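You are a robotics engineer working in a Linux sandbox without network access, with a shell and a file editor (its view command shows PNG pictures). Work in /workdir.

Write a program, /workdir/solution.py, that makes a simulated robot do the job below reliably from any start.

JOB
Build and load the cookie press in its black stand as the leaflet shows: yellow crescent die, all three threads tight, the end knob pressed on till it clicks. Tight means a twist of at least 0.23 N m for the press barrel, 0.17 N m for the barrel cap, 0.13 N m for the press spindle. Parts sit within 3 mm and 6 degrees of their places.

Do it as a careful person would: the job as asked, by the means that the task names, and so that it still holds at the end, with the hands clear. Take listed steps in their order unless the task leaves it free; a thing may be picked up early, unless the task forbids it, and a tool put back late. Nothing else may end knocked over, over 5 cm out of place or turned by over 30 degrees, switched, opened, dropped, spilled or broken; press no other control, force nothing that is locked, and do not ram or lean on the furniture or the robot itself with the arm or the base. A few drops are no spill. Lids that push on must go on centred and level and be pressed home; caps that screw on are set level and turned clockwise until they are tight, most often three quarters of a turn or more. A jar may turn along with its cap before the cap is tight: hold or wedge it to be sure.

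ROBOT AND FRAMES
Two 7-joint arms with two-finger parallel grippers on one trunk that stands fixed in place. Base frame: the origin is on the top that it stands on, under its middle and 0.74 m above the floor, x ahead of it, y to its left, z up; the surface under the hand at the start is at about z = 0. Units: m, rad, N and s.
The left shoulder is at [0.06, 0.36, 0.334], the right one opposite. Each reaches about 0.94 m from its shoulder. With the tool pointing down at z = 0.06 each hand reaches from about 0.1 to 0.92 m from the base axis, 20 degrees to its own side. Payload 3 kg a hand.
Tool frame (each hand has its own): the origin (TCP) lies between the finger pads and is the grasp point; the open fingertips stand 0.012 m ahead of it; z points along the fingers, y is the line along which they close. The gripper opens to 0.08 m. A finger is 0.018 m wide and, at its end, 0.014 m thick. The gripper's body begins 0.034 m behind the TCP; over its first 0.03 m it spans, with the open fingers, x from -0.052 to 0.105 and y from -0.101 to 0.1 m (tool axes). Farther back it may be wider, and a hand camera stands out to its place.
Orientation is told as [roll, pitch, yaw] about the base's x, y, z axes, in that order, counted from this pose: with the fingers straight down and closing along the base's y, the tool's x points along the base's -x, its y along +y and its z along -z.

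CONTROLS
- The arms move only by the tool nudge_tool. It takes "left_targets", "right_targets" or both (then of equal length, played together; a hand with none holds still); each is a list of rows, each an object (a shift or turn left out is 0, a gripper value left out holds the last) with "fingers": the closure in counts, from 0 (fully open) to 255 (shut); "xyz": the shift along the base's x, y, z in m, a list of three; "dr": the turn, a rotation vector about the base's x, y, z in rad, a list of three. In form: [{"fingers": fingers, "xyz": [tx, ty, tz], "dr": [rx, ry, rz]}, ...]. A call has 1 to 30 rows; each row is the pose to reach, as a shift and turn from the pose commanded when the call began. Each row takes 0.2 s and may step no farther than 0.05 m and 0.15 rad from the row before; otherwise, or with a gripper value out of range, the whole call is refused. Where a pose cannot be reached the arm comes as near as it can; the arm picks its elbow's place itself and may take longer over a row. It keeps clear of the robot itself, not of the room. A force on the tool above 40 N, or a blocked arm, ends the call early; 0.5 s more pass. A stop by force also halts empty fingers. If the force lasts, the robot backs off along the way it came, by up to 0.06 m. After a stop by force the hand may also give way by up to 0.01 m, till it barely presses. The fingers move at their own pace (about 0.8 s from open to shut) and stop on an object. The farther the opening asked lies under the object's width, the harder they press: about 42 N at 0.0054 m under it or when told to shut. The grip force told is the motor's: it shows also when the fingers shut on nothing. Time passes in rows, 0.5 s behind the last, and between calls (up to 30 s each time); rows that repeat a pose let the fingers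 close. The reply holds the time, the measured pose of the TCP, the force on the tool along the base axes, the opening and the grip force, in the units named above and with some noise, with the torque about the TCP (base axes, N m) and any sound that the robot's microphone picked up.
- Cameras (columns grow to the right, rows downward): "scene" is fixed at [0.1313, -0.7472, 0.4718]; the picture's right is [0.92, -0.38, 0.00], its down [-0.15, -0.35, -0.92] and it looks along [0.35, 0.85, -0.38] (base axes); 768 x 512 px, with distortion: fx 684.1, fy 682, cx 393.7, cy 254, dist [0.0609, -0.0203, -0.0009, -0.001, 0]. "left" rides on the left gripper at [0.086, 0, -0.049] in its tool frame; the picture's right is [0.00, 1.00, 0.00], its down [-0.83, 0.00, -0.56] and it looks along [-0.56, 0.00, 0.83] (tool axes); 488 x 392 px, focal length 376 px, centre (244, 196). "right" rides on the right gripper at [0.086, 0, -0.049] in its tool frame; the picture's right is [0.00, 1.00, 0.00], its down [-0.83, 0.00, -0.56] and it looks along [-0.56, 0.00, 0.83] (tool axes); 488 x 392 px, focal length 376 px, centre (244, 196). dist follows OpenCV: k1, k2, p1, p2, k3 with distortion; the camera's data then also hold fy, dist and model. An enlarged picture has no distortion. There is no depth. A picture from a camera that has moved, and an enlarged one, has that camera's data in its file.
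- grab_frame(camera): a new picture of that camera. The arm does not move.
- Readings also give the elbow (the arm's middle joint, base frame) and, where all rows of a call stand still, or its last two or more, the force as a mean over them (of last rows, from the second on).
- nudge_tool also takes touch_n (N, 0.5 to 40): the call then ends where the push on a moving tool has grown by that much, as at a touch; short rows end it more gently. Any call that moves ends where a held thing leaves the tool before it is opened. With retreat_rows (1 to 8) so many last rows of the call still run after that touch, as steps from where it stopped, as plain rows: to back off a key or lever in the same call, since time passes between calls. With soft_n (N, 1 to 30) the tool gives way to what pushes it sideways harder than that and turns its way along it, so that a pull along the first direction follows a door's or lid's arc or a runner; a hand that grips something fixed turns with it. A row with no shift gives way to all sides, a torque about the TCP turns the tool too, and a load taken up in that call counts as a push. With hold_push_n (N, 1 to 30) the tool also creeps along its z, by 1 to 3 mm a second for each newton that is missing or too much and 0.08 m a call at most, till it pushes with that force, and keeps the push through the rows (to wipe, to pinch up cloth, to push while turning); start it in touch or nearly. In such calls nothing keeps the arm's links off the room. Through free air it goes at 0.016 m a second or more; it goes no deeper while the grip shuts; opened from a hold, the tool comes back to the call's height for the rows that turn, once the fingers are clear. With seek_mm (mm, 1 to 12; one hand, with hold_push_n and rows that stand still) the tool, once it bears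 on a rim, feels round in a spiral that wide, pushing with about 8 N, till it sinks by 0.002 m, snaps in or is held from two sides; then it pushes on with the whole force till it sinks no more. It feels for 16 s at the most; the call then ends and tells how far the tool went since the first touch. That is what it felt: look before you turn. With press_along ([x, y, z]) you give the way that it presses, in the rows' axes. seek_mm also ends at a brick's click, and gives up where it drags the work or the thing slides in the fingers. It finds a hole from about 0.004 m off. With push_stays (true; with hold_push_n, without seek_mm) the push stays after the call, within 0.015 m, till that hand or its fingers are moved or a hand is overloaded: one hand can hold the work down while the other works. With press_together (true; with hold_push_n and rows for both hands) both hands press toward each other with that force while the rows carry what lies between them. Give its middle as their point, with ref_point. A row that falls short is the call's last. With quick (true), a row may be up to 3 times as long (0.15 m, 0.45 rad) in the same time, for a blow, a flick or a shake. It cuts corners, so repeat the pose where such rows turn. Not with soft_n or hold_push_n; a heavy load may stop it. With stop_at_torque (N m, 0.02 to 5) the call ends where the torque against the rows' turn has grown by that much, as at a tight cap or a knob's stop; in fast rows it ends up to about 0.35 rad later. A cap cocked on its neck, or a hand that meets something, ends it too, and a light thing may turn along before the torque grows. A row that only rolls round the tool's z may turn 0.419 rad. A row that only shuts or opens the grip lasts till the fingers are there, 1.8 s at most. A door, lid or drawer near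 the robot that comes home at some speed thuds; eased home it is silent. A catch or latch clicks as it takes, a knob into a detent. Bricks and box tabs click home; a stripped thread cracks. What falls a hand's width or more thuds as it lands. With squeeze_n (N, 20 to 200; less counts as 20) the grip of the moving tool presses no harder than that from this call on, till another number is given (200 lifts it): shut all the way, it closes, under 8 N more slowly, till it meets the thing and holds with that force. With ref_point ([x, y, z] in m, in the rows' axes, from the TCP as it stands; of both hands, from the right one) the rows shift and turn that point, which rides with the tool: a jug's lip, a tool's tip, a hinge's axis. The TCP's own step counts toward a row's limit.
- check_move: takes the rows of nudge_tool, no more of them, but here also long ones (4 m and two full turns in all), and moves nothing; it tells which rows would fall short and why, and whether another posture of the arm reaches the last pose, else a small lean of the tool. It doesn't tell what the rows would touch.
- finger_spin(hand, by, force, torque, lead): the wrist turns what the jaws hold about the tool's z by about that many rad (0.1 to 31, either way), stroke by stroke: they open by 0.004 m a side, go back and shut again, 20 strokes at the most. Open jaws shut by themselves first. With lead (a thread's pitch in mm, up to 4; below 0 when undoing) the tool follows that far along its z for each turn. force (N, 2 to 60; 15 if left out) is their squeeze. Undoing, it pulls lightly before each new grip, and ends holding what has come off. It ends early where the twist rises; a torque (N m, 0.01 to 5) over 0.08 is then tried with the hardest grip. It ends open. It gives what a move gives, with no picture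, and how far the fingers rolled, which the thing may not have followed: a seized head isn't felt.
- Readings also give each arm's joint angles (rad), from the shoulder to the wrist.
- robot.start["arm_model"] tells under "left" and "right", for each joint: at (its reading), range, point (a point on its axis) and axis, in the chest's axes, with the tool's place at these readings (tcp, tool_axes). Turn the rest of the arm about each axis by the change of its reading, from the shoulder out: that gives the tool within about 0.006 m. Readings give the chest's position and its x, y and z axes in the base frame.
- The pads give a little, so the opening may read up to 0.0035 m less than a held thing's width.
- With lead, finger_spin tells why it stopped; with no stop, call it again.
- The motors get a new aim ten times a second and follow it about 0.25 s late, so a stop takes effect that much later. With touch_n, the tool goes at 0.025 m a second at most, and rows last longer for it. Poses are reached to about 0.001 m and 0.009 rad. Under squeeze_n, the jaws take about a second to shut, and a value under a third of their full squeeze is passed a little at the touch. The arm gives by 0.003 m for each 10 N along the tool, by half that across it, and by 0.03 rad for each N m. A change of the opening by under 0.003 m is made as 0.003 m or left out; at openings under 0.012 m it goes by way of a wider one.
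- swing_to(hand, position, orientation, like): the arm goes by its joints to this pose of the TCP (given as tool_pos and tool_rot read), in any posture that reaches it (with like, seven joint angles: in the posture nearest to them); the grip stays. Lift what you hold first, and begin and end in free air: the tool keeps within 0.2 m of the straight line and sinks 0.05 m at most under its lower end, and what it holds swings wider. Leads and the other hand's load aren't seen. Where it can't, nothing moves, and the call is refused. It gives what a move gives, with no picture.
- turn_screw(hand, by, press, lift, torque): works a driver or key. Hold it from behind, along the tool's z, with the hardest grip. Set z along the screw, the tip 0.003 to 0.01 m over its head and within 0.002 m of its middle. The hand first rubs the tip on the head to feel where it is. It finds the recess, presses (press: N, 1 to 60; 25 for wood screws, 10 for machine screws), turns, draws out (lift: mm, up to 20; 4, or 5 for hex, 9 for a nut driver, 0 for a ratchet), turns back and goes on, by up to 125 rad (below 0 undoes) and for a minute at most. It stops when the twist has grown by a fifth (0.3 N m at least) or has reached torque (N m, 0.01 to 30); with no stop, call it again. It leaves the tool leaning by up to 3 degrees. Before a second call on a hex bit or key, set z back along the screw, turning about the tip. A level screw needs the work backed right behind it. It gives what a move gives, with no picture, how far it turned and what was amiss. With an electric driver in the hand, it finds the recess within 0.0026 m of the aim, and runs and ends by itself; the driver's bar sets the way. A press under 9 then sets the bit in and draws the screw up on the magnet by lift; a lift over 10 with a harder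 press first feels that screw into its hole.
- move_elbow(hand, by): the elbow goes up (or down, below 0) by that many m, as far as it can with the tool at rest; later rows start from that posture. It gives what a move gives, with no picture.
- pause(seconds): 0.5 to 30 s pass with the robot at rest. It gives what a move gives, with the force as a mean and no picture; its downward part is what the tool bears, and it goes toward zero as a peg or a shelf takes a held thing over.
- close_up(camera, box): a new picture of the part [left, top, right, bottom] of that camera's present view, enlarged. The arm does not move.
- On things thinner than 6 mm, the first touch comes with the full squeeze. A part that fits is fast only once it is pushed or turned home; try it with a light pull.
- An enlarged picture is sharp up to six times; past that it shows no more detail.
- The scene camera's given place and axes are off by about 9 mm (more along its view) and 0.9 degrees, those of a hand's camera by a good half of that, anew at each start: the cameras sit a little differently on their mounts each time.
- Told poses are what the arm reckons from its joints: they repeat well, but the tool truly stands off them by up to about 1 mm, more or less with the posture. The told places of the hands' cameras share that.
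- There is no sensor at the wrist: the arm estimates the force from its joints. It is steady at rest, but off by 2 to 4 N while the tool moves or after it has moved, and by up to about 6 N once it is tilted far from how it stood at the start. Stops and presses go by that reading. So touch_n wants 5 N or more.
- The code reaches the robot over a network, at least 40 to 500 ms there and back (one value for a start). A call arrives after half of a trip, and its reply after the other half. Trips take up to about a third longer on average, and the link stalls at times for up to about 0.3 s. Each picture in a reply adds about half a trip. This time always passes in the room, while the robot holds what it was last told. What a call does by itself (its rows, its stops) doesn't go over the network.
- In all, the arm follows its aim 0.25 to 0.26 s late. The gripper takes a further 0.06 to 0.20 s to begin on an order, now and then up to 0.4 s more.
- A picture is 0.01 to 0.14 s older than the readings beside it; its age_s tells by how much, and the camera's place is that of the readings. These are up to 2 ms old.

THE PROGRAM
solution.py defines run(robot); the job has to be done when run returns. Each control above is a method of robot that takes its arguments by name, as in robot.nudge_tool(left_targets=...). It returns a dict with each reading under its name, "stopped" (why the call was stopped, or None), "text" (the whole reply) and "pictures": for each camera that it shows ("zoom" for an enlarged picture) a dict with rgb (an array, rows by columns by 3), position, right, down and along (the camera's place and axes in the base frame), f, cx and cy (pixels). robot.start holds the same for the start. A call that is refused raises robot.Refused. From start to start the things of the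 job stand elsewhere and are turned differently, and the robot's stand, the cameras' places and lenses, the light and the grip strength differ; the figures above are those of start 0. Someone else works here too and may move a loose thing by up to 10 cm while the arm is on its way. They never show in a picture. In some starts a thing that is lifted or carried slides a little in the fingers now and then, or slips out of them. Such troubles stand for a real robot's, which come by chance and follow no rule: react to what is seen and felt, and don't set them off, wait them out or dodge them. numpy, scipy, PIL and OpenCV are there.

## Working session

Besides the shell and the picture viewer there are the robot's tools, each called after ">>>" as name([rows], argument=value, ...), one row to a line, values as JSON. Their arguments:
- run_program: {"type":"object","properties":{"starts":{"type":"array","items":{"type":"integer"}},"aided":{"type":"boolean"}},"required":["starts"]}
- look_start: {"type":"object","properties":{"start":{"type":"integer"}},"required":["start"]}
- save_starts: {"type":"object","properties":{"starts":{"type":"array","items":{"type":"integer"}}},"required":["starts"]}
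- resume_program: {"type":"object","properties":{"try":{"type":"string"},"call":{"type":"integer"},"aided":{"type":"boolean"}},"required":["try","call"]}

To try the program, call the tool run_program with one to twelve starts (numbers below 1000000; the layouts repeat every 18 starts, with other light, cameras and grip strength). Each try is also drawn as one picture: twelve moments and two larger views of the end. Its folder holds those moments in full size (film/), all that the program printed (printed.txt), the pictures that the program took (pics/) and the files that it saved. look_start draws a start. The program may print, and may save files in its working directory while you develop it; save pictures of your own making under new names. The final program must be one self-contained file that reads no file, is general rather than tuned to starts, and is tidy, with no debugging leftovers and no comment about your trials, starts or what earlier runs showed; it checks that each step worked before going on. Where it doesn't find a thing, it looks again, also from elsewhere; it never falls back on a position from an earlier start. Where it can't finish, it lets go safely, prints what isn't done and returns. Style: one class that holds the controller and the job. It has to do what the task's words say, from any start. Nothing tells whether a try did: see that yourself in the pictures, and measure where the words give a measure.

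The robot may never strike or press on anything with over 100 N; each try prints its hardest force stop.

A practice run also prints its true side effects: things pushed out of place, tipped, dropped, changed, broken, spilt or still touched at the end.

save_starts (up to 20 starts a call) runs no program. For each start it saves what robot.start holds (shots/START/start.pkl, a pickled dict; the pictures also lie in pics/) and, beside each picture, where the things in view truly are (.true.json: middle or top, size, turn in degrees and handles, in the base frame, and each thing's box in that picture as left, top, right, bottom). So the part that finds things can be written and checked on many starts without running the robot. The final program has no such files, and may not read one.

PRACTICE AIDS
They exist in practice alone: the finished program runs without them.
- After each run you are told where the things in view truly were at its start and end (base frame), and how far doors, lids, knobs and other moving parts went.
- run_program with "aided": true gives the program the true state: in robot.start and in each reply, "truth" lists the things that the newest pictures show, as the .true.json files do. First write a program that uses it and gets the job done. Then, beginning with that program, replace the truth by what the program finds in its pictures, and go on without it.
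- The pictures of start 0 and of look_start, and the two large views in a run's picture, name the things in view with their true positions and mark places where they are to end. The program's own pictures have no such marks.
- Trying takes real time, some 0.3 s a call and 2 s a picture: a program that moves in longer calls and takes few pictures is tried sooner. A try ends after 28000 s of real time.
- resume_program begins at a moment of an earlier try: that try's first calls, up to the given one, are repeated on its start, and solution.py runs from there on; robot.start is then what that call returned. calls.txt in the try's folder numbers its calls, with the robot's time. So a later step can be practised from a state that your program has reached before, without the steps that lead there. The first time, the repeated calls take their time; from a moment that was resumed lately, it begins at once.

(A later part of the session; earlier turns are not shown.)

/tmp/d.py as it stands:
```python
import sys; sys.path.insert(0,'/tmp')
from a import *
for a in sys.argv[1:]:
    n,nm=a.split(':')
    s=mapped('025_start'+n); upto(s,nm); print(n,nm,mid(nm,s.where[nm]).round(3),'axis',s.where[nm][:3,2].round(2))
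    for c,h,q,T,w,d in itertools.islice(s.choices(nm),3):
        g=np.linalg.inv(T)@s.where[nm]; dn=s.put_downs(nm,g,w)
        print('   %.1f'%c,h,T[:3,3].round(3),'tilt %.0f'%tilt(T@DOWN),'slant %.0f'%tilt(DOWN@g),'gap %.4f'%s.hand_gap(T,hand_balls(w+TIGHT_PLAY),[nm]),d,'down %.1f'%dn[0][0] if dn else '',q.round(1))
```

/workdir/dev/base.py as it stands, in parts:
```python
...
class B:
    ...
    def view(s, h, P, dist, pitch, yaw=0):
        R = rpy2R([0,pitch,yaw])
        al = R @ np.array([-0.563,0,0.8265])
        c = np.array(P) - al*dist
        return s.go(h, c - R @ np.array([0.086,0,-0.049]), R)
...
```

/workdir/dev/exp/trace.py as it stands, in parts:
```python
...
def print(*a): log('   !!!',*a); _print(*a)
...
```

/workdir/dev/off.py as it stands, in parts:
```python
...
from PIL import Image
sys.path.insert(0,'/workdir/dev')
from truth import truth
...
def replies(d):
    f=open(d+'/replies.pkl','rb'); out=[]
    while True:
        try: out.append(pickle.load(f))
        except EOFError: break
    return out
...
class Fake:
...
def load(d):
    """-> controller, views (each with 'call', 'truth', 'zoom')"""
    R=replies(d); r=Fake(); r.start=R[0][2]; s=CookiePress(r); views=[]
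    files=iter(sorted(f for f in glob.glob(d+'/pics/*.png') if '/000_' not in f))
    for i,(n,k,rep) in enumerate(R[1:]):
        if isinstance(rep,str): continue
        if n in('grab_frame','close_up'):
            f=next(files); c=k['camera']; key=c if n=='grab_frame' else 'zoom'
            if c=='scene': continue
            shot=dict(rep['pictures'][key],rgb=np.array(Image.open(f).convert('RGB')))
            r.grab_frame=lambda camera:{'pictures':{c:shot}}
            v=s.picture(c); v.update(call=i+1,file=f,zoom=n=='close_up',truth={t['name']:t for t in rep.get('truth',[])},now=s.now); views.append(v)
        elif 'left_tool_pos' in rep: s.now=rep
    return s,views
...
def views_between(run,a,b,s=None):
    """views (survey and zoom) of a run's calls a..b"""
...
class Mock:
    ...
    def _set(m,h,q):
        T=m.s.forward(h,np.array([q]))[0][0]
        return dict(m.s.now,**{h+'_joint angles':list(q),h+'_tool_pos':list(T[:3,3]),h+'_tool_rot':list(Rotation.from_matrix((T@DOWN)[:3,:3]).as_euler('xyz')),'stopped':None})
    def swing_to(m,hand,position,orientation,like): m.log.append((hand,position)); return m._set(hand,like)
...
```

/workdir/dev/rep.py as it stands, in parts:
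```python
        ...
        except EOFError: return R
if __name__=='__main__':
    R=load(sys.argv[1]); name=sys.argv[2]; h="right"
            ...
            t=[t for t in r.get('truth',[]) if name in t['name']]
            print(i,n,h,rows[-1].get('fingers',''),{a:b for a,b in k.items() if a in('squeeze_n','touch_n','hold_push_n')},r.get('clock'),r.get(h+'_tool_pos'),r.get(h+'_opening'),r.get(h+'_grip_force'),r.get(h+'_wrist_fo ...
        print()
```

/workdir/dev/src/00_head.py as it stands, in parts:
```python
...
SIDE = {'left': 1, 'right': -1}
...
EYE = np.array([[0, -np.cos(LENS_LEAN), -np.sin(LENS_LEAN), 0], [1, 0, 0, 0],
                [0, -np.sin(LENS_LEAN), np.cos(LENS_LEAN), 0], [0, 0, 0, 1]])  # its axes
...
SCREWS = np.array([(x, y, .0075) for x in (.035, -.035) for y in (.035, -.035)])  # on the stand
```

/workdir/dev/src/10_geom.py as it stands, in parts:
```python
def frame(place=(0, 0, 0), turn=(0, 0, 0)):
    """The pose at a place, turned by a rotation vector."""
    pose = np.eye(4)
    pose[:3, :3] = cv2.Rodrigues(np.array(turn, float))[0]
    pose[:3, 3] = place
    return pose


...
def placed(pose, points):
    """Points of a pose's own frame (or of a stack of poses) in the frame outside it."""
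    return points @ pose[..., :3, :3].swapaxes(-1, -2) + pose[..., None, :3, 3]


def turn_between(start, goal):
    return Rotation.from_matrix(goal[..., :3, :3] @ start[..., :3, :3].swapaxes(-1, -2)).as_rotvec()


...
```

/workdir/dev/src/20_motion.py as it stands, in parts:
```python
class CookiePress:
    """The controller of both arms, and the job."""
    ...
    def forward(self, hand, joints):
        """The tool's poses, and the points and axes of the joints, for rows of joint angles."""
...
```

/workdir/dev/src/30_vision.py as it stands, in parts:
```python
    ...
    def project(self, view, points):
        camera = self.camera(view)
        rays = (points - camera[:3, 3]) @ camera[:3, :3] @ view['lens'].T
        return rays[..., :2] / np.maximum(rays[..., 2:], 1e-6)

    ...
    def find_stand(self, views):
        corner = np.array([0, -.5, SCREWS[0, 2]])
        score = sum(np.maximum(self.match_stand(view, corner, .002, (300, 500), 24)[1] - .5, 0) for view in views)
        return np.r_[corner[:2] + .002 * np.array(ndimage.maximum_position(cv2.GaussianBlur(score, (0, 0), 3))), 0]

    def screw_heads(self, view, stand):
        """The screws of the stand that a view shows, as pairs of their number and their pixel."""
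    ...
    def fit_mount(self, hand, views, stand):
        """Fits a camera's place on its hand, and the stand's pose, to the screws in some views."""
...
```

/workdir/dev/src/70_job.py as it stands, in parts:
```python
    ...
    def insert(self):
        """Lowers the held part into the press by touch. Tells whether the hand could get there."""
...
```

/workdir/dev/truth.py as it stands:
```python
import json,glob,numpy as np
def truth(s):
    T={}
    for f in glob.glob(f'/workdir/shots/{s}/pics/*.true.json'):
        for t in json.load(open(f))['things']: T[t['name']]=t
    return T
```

View /workdir/m.png

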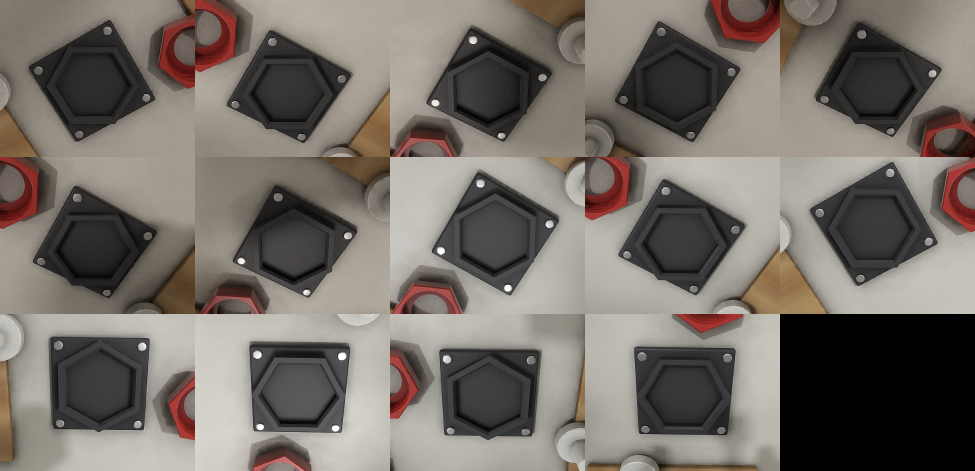

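```bash
cd /workdir && cat > /tmp/c.py <<'E'
import sys; sys.path.insert(0,'/workdir/dev')
from off import *
s,V=load('/workdir/runs/029_start29'); S=V[:12]; stand=s.find_stand(S)
for hand in SIDE:
    views=[v for v in V[:26] if v['hand']==hand]
    def misses(values):
        s.mount[hand] = frame(values[:3], values[3:6])
        screws = placed(frame((*values[6:8], 0), (0, 0, values[8])), SCREWS)
        off = [(s.project(view, screws[number]) - pixel) / view['lens'][0, 0] * np.linalg.norm(view['told'][:3, 3] - stand) for view, number, pixel in sightings]
        return np.r_[np.ravel(off), .02 * values[:3], .005 * values[3:6]] * 1000
    values = np.r_[np.zeros(6), stand[:2], 0]
    for _ in range(3):
        sightings = [(view, *head) for view in views for head in s.screw_heads(view, np.r_[values[6:8], 0])]
        values = least_squares(misses, values, loss='soft_l1', f_scale=.2, x_scale=.001).x
        print(hand,values*1e3)
    m=misses(values)[:-6].reshape(-1,2)
    for v in views:
        i=[k for k,x in enumerate(sightings) if x[0] is v]
        if i: print(v['call'],m[i].mean(0).round(2),m[i].std(0).round(2),np.round(v['now'][hand+'_joint angles'],1),v['now'][hand+'_wrist_force'],s.robot.start.get('x',''),[r for r in replies('/workdir/runs/029_start29')[v['call']][2]['pictures'].values()][0].get('age_s'))
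E
python3 /tmp/c.py
```

```text
left [  1.9842  -8.9948  -5.8499  -7.5433   2.5307  -1.3912 280.0882  30.5129   2.1957]
left [  1.9832  -9.0159  -5.8279  -7.5987   2.5196  -1.3668 280.089   30.5131   2.1614]
left [  1.976   -9.0087  -5.8356  -7.5772   2.5488  -1.4089 280.0913  30.5134   2.2371]
27 [ 0.01 -0.24] [0.2  0.15] [ 0.3 -0.3 -0.2  1.9  0.   2.1  0.1] [0.3, 1.1, -0.7]  0.125
29 [0.06 0.15] [0.07 0.05] [ 0.5 -1.  -0.   2.6  0.   1.7  0.5] [-0.1, 1.2, -0.7]  0.114
31 [-0.12  0.08] [0.07 0.03] [ 0.6 -0.5 -0.   2.3  0.3  1.9  0.5] [1.8, 1.4, -1.4]  0.128
33 [ 0.51 -0.17] [0.06 0.08] [ 0.9 -0.3  0.1  2.5  0.2  1.3  0.4] [-0.1, 0.9, -1.6]  0.131
35 [0.   0.03] [0.05 0.08] [ 0.8 -0.4 -0.   2.6 -0.2  0.9 -1.7] [-1.3, -0.1, 0.5]  0.129
37 [-0.14 -0.14] [0.09 0.03] [ 1.2 -0.2 -0.2  2.5 -0.   0.7 -3.2] [0.3, 0.8, 0.4]  0.142
39 [-0.05  0.13] [0.04 0.07] [ 1.  -0.  -0.   2.5 -0.   1.  -0. ] [-0.2, 0.5, -0.7]  0.115
41 [ 0.14 -0.04] [0.11 0.09] [ 0.9 -0.1  0.1  2.7  0.3  0.6  1.3] [0.5, 0.0, -1.5]  0.118
43 [-0.17  0.23] [0.03 0.08] [ 0.9 -0.1  0.   2.7 -0.3  0.6 -1.4] [-0.3, 0.5, 0.7]  0.136
48 [ 0.06 -0.18] [0.11 0.1 ] [-0.8  0.8  1.6  2.6 -1.2  0.9 -2.4] [-0.8, 0.6, -1.4]  0.119
right [ -0.7067  -1.627    0.5729 -13.2348  -3.6919  -8.2855 277.9923  30.8478  -1.8349]
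right [ -0.7379  -1.6093   0.6138 -13.205   -3.6363  -8.2056 278.0108  30.8482  -1.7622]
right [ -0.7336  -1.5918   0.6248 -13.1521  -3.6502  -8.1574 278.0156  30.8469  -1.827 ]
8 [-0.97 -0.73] [0.49 0.35] [ 0.1 -0.6  0.   2.4  0.1  2.   0.1] [1.5, -1.4, 2.4]  0.129
10 [ 3.5  -0.68] [0.33 0.35] [ 0.3 -1.   0.1  2.6  0.1  1.7  0.3] [-0.3, -1.5, 0.2]  0.134
12 [-0.21  0.72] [0.21 0.19] [ 0.3 -0.1  0.1  1.8  0.2  2.   0.4] [1.2, -1.0, 1.9]  0.132
14 [-0.19  0.51] [0.2 0.3] [ 0.5 -0.4  0.2  2.2  0.4  1.8  0.6] [2.4, -0.7, 1.7]  0.124
55 [ 0.01 -0.47] [0.1  0.16] [ 0.7 -0.2  0.4  2.4 -0.2  1.2 -0.9] [0.0, -1.0, 0.4]  0.128
57 [ 0.39 -2.19] [0.16 0.21] [ 0.7 -0.1  0.3  2.3 -0.1  0.8 -2.6] [-1.8, -1.9, -0.2]  0.117
59 [1.18 0.9 ] [0.13 0.17] [ 0.4 -0.3  0.6  2.4  0.6  1.1  1.2] [0.0, -1.1, 1.7]  0.11
61 [-0.19 -0.05] [0.08 0.06] [0.4 0.1 0.5 2.4 0.3 0.9 0.7] [0.1, -0.6, 3.0]  0.117
63 [1.5  0.33] [0.16 0.24] [ 0.5 -0.   0.6  2.6 -0.1  0.8 -0.5] [0.0, -0.6, 0.6]  0.124
65 [-0.19  1.8 ] [0.21 0.4 ] [ 0.5  0.   0.5  2.6 -0.3  0.5 -1.9] [-1.2, -1.1, 0.9]  0.121
70 [-5.6  -2.34] [0.69 0.22] [-0.5  0.9  1.5  2.5 -1.2  0.9 -2.9] [-0.4, -1.7, 0.3]  0.139
```

```bash
cd /workdir && cat > /tmp/c.py <<'E'
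import sys; sys.path.insert(0,'/workdir/dev')
from off import *
s,V=load('/workdir/runs/029_start29'); S=V[:12]; stand=np.array([.28,.03,0]); hand='right'
views=[v for v in V if v['hand']==hand]
sightings = [(view, *head) for view in views for head in s.screw_heads(view, stand)]
def misses(values):
    s.mount[hand] = frame(values[:3], values[3:6])
    screws = placed(frame((*values[6:8], 0), (0, 0, values[8])), SCREWS)
    off = [(s.project(view, screws[number]) - pixel) / view['lens'][0, 0] * np.linalg.norm(view['told'][:3, 3] - stand) for view, number, pixel in sightings]
    return np.r_[np.ravel(off), .02 * values[:3], .005 * values[3:6]] * 1000
for loss in('linear','soft_l1','cauchy'):
    r=least_squares(misses, np.r_[np.zeros(6), stand[:2], 0], loss=loss, f_scale=.2, x_scale=.001); print(loss,r.x*1e3,r.cost,r.nfev,r.status)
m=misses(r.x)[:-6].reshape(-1,2); R=replies('/workdir/runs/029_start29')
for v in views:
    i=[k for k,x in enumerate(sightings) if x[0] is v]
    F=s.forward(hand,np.array([v['now'][hand+'_joint angles']]))[0][0]; C=np.linalg.inv(v['tool'])@v['told']
    if i: print(v['call'],m[i].mean(0).round(2),np.round(v['now'][hand+'_joint angles'],1),'fk',((F-v['tool'])[:3,3]*1e3).round(1),'cam',(C[:3,3]*1e3).round(1),(turn_between(EYE,C)*1e3).round(1))
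E
python3 /tmp/c.py
```

```text
linear [ -1.6903  -2.0488   1.4951 -13.8232  -1.8775  -3.7641 278.7638  30.3253  -6.0363] 314.1572556878392 4 2
soft_l1 [  0.1849  -1.6258   0.5353 -12.442   -5.579   -4.4391 277.9148  30.4438  -6.2408] 49.330332582776784 14 2
cauchy [  3.8244  -1.4888   0.2458 -10.0002 -13.2791  -6.6359 277.4333  29.8901  -6.3858] 12.635191187536728 35 2
8 [ 0.47 -0.13] [ 0.1 -0.6  0.   2.4  0.1  2.   0.1] fk [0.2 0.5 0. ] cam [ 86.4   0.6 -50.6] [-1.7  1.8 -0.6]
10 [ 3.42 -0.81] [ 0.3 -1.   0.1  2.6  0.1  1.7  0.3] fk [-0.1  0.2  0.2] cam [ 86.7   0.7 -50.3] [-1.6  2.2  0. ]
12 [0.12 1.41] [ 0.3 -0.1  0.1  1.8  0.2  2.   0.4] fk [ 0.3 -0.2  0.1] cam [ 86.6   0.5 -50.6] [-1.6  2.5 -0.4]
14 [-0.52  1.35] [ 0.5 -0.4  0.2  2.2  0.4  1.8  0.6] fk [0.1 0.1 0.1] cam [ 86.3   0.7 -50.8] [-2.7  3.2 -0. ]
55 [0.18 0.12] [ 0.7 -0.2  0.4  2.4 -0.2  1.2 -0.9] fk [ 0.3 -0.2 -0.6] cam [ 86.7   1.  -50.3] [ 0.1 -0.6  1.5]
57 [ 0.13 -0.18] [ 0.7 -0.1  0.3  2.3 -0.1  0.8 -2.6] fk [-0.3  0.3 -0.3] cam [ 86.6   0.7 -50.2] [0.5 1.  1.6]
59 [-0.85  1.99] [ 0.4 -0.3  0.6  2.4  0.6  1.1  1.2] fk [0.3 0.6 0.4] cam [ 86.6   1.  -50.5] [-1.5  2.2 -0.8]
61 [-3.34  0.07] [0.4 0.1 0.5 2.4 0.3 0.9 0.7] fk [0.6 0.3 0.5] cam [ 86.6   1.1 -50.6] [-1.1  2.2  1.4]
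63 [-0.01  0.14] [ 0.5 -0.   0.6  2.6 -0.1  0.8 -0.5] fk [0.3 0.  0.3] cam [ 86.6   0.7 -50.5] [-1.3 -0.6  1.9]
65 [-1.28  3.06] [ 0.5  0.   0.5  2.6 -0.3  0.5 -1.9] fk [0.7 0.2 0.4] cam [ 86.6   0.7 -49.9] [ 1.2 -0.4  1.7]
70 [-8.31 -0.75] [-0.5  0.9  1.5  2.5 -1.2  0.9 -2.9] fk [0.4 0.  0.5] cam [ 86.4   0.3 -50.7] [ 2.3  1.9 -0.4]
79 [ 1.38 -0.32] [-0.1 -1.1  0.4  2.5  0.4  1.8  0.2] fk [ 0.  -0.3  0.3] cam [ 86.6   0.6 -50.2] [-1.4  0.9 -0.9]
81 [-0.28  1.99] [-0.  -0.2  0.5  1.7  0.3  2.1  0.5] fk [-0.2  0.2  0. ] cam [ 86.6   0.6 -50.2] [-0.8  1.8 -1. ]
83 [1.11 1.53] [ 0.2 -0.4  0.5  2.1  0.5  1.9  0.6] fk [-0.  -0.   0.4] cam [ 86.5   0.8 -50.1] [-4.   1.1  5.5]
124 [ 0.13 -0.1 ] [ 0.7 -0.2  0.4  2.4 -0.2  1.2 -0.9] fk [ 0.  -0.  -0.1] cam [ 86.5   1.1 -50.2] [-0.3 -0.7  1.2]
126 [ 0.2  -0.35] [ 0.7 -0.1  0.3  2.3 -0.1  0.8 -2.6] fk [0.3 0.5 0.6] cam [ 86.7   0.7 -50.2] [ 1.7 -0.2  0.8]
128 [ 0.05 -0.33] [ 1.3 -0.3 -0.2  2.4  0.3  1.   1.4] fk [ 0.1  0.1 -0.4] cam [ 86.5   0.7 -50.3] [-0.5  2.4 -0.6]
130 [-2.4  -0.02] [ 1.3  0.  -0.3  2.4  0.4  0.9  0.7] fk [0.7 0.2 0.5] cam [ 86.8   0.6 -50.3] [-0.8  1.1  0.6]
132 [0.72 0.89] [ 1.2 -0.  -0.2  2.6 -0.1  0.8 -0.4] fk [ 0.3  0.  -0.2] cam [ 86.4   0.7 -50.4] [-2.1 -0.7  1.2]
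134 [-2.15  3.53] [ 1.2  0.  -0.2  2.6 -0.3  0.5 -1.9] fk [0.3 0.4 0.3] cam [ 86.7   0.6 -50.5] [2.3 0.7 1. ]
139 [-8.14 -0.67] [-0.5  0.9  1.5  2.5 -1.2  0.9 -2.8] fk [-0.8 -0.3 -0.3] cam [ 86.4   0.5 -50.6] [2.5 2.9 1.9]
150 [-0.71  1.43] [-0.1 -0.2  0.3  1.8  0.2  2.1  0.3] fk [ 0.4  0.2 -0.1] cam [ 86.6   0.5 -50.6] [-0.6  1.3 -1.6]
152 [-0.31  2.31] [ 0.1 -0.5  0.4  2.2  0.4  1.9  0.5] fk [0.3 0.4 0. ] cam [ 87.    0.5 -50.2] [-1.4  1.1 -0.8]
192 [ 0.04 -0.09] [ 0.7 -0.2  0.4  2.4 -0.2  1.2 -0.9] fk [ 0.7 -0.5 -0.5] cam [ 87.1   0.9 -49.9] [ 1.4 -2.9 -0.5]
194 [ 0.29 -0.46] [ 0.7 -0.1  0.3  2.3 -0.1  0.8 -2.6] fk [-0.2  0.4  0.6] cam [ 86.5   0.5 -50.6] [1.  1.5 1. ]
196 [-0.57  1.72] [ 0.5 -0.3  0.6  2.4  0.6  1.1  1.2] fk [-0.2  0.7  0.5] cam [ 86.6   0.8 -50.6] [-1.1  2.3  0.4]
198 [-3.32  0.14] [0.4 0.1 0.6 2.4 0.3 0.9 0.8] fk [-0.1  0.5  0.1] cam [ 86.5   0.6 -50.4] [-2.3  1.   0.6]
200 [-0.31  0.45] [ 0.5 -0.1  0.6  2.6 -0.1  0.8 -0.5] fk [ 0.4 -0.5 -0. ] cam [ 86.7   0.8 -50.4] [-0.7 -1.3  1.2]
202 [-1.35  2.83] [ 0.5  0.   0.5  2.6 -0.3  0.5 -1.9] fk [ 0.3 -0.1 -0.1] cam [ 86.5   0.4 -50.3] [-0.2 -0.3  1.8]
207 [-8.32 -0.76] [-0.5  0.9  1.5  2.5 -1.2  0.9 -2.8] fk [-0.6 -0.2 -0.3] cam [ 86.5   0.4 -50.5] [1.1 2.9 0.8]
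```

```bash
cd /workdir && cat > /tmp/c.py <<'E'
import sys; sys.path.insert(0,'/workdir/dev')
from off import *
s,V=load('/workdir/runs/029_start29'); S=V[:12]; stand=np.array([.28,.03,0]); hand='right'
views=[v for v in V[:52] if v['hand']==hand]
R=replies('/workdir/runs/029_start29')
for v in views:
    H=s.screw_heads(v,stand)
    if len(H)==4 and v['zoom']:
        P=SCREWS+stand; uv=np.array([h[1] for h in H]); Ti=np.linalg.inv(v['told'])
        ok,r,t=cv2.solvePnP(P,uv,v['lens'],None,cv2.Rodrigues(Ti[:3,:3])[0],Ti[:3,3].copy().reshape(3,1),True)
        C=np.linalg.inv(frame(t.ravel(),r.ravel())); M=Ti@C
        off=(uv-s.project(v,P)).mean(0)/v['lens'][0,0]*1e3
        print(v['call'],'mount',(M[:3,3]*1e3).round(1),(turn_between(np.eye(4),M)*1e3).round(1),'offset mrad',off.round(1),'range %.2f'%np.linalg.norm(C[:3,3]-stand),R[v['call']][1]['box'],v['lens'][0].round(1),v['lens'][1,2].round(1))
print(R[69][0],R[69][2]['text'][:900]); print(R[70][2]['text'][:900])
E
python3 /tmp/c.py
```

```text
55 mount [ 0.4  0.2 -0.3] [ -3.  -10.  -13.9] offset mrad [ 8.8 -3.5] range 0.39 [159, 130, 327, 265] [1090.6    0.   246.4] 191.1
57 mount [-3.5  2.4 -0.1] [ 5.6  9.1 -8.7] offset mrad [-0.  -0.5] range 0.39 [159, 128, 327, 263] [1090.6    0.   246.4] 197.0
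59 mount [-2.4  2.3  1.4] [-10.6   4.4  -5.3] offset mrad [  2.  -16.9] range 0.39 [160, 128, 328, 263] [1090.6    0.   243.5] 197.0
61 mount [-3.6 -0.4  1. ] [-16.    3.6 -10.2] offset mrad [ 10.9 -14.5] range 0.26 [118, 95, 371, 298] [724.5   0.  242.5] 194.5
63 mount [-1.  -0.1 -0.6] [ -5.5  -4.8 -16.4] offset mrad [ 8.6 -5.1] range 0.26 [118, 96, 369, 298] [728.9   0.  244.5] 193.6
65 mount [-1.4  2.7 -0.2] [  3.3   1.7 -13.5] offset mrad [ 3.8 -7. ] range 0.26 [118, 95, 369, 297] [728.9   0.  244.5] 195.5
70 mount [-7.3 -1.4  2.2] [ -6.6   8.3 -14.6] offset mrad [20.1 -1.3] range 0.26 [117, 94, 369, 297] [725.3   0.  245.4] 196.5
124 mount [-1.5  0.5 -0.1] [ -1.7  -5.1 -14.3] offset mrad [ 9. -3.] range 0.39 [160, 130, 328, 265] [1090.6    0.   243.5] 191.1
126 mount [-2.2  3.8 -0.8] [ 9.7  6.  -8.8] offset mrad [-0.2  0. ] range 0.39 [160, 128, 328, 263] [1090.6    0.   243.5] 197.0
128 mount [-1.9 -0.2  1.2] [-11.4   5.3  -5.9] offset mrad [ -0.3 -10.9] range 0.39 [160, 128, 328, 263] [1090.6    0.   243.5] 197.0
130 mount [-3.1  1.6  0.1] [-7.6  5.1 -9.5] offset mrad [  7.2 -14.1] range 0.26 [118, 95, 370, 298] [725.3   0.  243.5] 194.5
132 mount [-1.  -0.3 -0.4] [ -9.   -1.8 -15.7] offset mrad [ 5.8 -8.1] range 0.26 [117, 95, 369, 298] [725.3   0.  245.4] 194.5
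134 mount [-2.8  2.3 -0.3] [  0.3   3.8 -13.9] offset mrad [ 7.1 -8.7] range 0.26 [116, 95, 369, 298] [724.5   0.  246.4] 194.5
139 mount [-7.3 -0.8  2.2] [ -5.1   9.4 -15.3] offset mrad [19.4 -1.4] range 0.26 [118, 94, 370, 297] [725.3   0.  243.5] 196.5
swing_to clock: 114.0
left_tool_pos: [0.3421, 0.8183, 0.4339]
left_tool_rot: [0.109, -0.054, -0.004]
left_wrist_force: [-1.0, 0.6, -1.4]
left_ft_torque: [-0.11, 0.01, -0.06]
left_opening: 0.0799
left_grip_force: 0.1
left_joint angles: [0.072, -0.286, -0.979, 2.0, -0.281, 1.197, -0.813]
left_elbow: [0.02, 0.4322, 0.6501]
right_tool_pos: [0.2843, 0.0626, 0.1732]
right_tool_rot: [0.002, 0.162, -1.571]
right_wrist_force: [-0.4, -1.7, 0.3]
right_ft_torque: [0.23, -0.03, 0.05]
right_opening: 0.0799
right_grip_force: 0.1
right_joint angles: [-0.517, 0.922, 1.532, 2.459, -1.201, 0.904, -2.864]
right_elbow: [0.3211, -0.4142, 0.5222]
chest position: [-0.0, 0.0001, 0.334]
chest axes: [[1.0, 0.0, 0.0], [0.0, 1.0, 0.0], [0.0, 0.0, 1.0]]
1.93 times; it has an f, cx and cy of its own
```

```bash
cd /workdir && cat > /tmp/c.py <<'E'
import sys; sys.path.insert(0,'/workdir/dev')
from off import *
def sights(run,n=26):
    f='/tmp/sight_%s_%d.pkl'%(run,n)
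    R=replies('/workdir/runs/'+run); r=Fake(); r.start=R[0][2]; s=CookiePress(r)
    if not os.path.exists(f):
        last=[i for i,x in enumerate(R) if x[0] in('grab_frame','close_up')][n-1]; V=views_between(run,0,last)
        st=s.find_stand(V[:12]); out={}
        for h in SIDE:
            vs=[v for v in V if v['hand']==h]; s.fit_mount(h,vs,st); 
            P=s.fit_mount('left',[v for v in V if v['hand']=='left'],st); 
            P=P[:3,3] if P is not None else st
            for v in vs: v['joints']=np.array([x[2] for x in R[:v['call']] if not isinstance(x[2],str) and 'left_tool_pos' in x[2]][-1][h+'_joint angles'])
            out[h]=[({k:v[k] for k in('hand','told','lens','tool','joints','call','zoom')},s.screw_heads(v,P)) for v in vs]
        pickle.dump((out,st),open(f,'wb'))
    return s,*pickle.load(open(f,'rb'))
def solve(s,hand,S,stand,sig,verbose=False):
    S=[x for x in S if x[1]]; Q=np.array([v['joints'] for v,_ in S]); F0=np.linalg.inv(s.forward(hand,Q)[0])
    def misses(x):
        M=frame(x[:3],x[3:6]); screws=placed(frame((*x[6:8],0),(0,0,x[8])),SCREWS); F=s.forward(hand,Q+x[9:])[0]; off=[]
        for (v,H),f,f0 in zip(S,F,F0):
            C=f@f0@v['told']@M
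            for k,px in H:
                ray=v['lens']@(C[:3,:3].T@(screws[k]-C[:3,3])); off.append((ray[:2]/ray[2]-px)/v['lens'][0,0]*np.linalg.norm(v['told'][:3,3]-stand))
        return np.r_[np.ravel(off),.02*x[:3],.005*x[3:6],x[9:]*.0001/sig]*1000
    x=least_squares(misses,np.r_[np.zeros(6),stand[:2],np.zeros(8)],loss='soft_l1',f_scale=.2,x_scale=.001).x
    m=np.hypot(*misses(x)[:-13].reshape(-1,2).T)
    return x,m
if __name__=='__main__':
    for run in sys.argv[1:]:
        s,S,st=sights(run)
        for h in SIDE:
            _,m0=solve(s,h,S[h],st,1e-7); x,m=solve(s,h,S[h],st,.004)
            print(run,h[0],'rms %.2f max %.1f > rms %.2f max %.1f'%(np.sqrt((m0**2).mean()),m0.max(),np.sqrt((m**2).mean()),m.max()),'stand',(x[6:9]*1e3).round(1),'dq',(x[9:]*1e3).round(1),flush=True)
E
python3 /tmp/c.py 029_start29 029_start52 029_start20 029_start22 029_start23 029_start25 029_start30 029_start33
```

```text
029_start29 l rms 0.27 max 0.6 > rms 0.25 max 0.6 stand [279.9  30.5   1.4] dq [-0.  -0.2  0.8  0.4 -0.4 -0.3 -0.3]
029_start29 r rms 2.47 max 6.9 > rms 0.20 max 0.7 stand [282.6  27.9  -9.8] dq [-0.  -5.1 -5.9  8.2 -7.1 -9.4  0. ]
029_start52 l rms 0.22 max 0.4 > rms 0.20 max 0.4 stand [329.7  80.7   0.6] dq [ 0.  -0.3 -0.   0.9 -0.3 -0.1 -0.2]
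029_start52 r rms 0.22 max 0.4 > rms 0.17 max 0.4 stand [329.   80.7   1.8] dq [ 0.  -0.   2.   0.1  0.  -0.1 -0.2]
029_start20 l rms 0.29 max 0.8 > rms 0.26 max 0.7 stand [330.2  80.8   1.7] dq [ 0.  -0.6 -1.4  1.1  0.1  0.6 -0.3]
029_start20 r rms 0.22 max 0.5 > rms 0.18 max 0.5 stand [329.8  79.1  -1.1] dq [-0.  -0.5 -0.1  1.6  0.5  0.9  0.6]
029_start22 l rms 0.18 max 0.3 > rms 0.11 max 0.2 stand [280.  -19.8   1.1] dq [ 0.   2.2  0.2 -0.7  1.2 -0.3  0.1]
029_start22 r rms 0.32 max 1.0 > rms 0.19 max 0.5 stand [280.6 -20.1  -1.6] dq [ 0.  -0.1 -1.8  0.3 -0.9  0.7  0.4]
029_start23 l rms 0.36 max 0.7 > rms 0.19 max 0.4 stand [329.9  81.2   0.9] dq [ 0.  -2.2 -1.5  3.3  0.8  0.7  0.5]
029_start23 r rms 0.25 max 0.7 > rms 0.21 max 0.6 stand [328.9  81.    1.6] dq [-0.   1.6  1.3 -0.4  0.8 -0.7  0.2]
029_start25 l rms 0.30 max 0.6 > rms 0.25 max 0.6 stand [328.6 -19.5   0. ] dq [-0.  -1.5  1.2  1.7  1.2 -0.8  1. ]
029_start25 r rms 0.47 max 1.4 > rms 0.41 max 1.7 stand [330.3 -19.2  -4.4] dq [-0.   1.   0.4 -1.4 -1.7 -0.1 -1.3]
029_start30 l rms 0.23 max 0.7 > rms 0.22 max 0.7 stand [280.1  29.7   1.8] dq [ 0.   0.3  0.2 -0.4  0.5  0.1 -0.5]
029_start30 r rms 0.22 max 0.5 > rms 0.15 max 0.4 stand [280.4  29.7  -0.8] dq [ 0.  -1.4 -1.   0.2 -0.5  1.   0.8]
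029_start33 l rms 0.30 max 0.6 > rms 0.18 max 0.5 stand [279.6  79.5  -1.7] dq [-0.  -0.4  1.8  0.4  0.7 -1.7 -0.2]
029_start33 r rms 0.23 max 0.4 > rms 0.20 max 0.4 stand [280.2  79.6  -3.8] dq [ 0.  -0.5 -1.5  0.5 -1.   1.1 -0.7]
```

```bash
cd /workdir && cp -r dev/src dev/old/src_029 && grep -n "self.camera(\|'told'\|self.mount\|fit_mount\|calibrate" dev/src/*.py | cut -c1-170
```

```text
dev/src/00_head.py:3:The hand cameras are calibrated on the screws of the stand and map the table. Each part is
dev/src/20_motion.py:14:        self.mount = {hand: np.eye(4) for hand in SIDE}  # corrections of the cameras' told poses
dev/src/30_vision.py:15:        view = {'hand': hand, 'told': frame(shot['position'], axes), 'rgb': np.asarray(shot['rgb']),
dev/src/30_vision.py:44:        return view['told'] @ self.mount[view['hand']]
dev/src/30_vision.py:47:        camera = self.camera(view)
dev/src/30_vision.py:53:        camera = self.camera(view)
dev/src/30_vision.py:86:    def fit_mount(self, hand, views, stand):
dev/src/30_vision.py:89:            self.mount[hand] = frame(values[:3], values[3:6])
dev/src/30_vision.py:92:                   * np.linalg.norm(view['told'][:3, 3] - stand) for view, number, pixel in sightings]
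dev/src/35_fit.py:10:        eye = self.camera(view)[:3, 3]
dev/src/40_map.py:59:            right, down = self.camera(view)[0, :2] + 1j * self.camera(view)[1, :2]
dev/src/50_look.py:28:    def calibrate(self, hand, stand, survey):
dev/src/50_look.py:33:        return self.fit_mount(hand, views, stand)
dev/src/50_look.py:36:        """Finds the stand, calibrates the cameras and maps the table."""
dev/src/50_look.py:43:            poses = [self.calibrate(hand, stand, views) for hand in SIDE]
dev/src/70_job.py:170:                self.mount_part(name)
```

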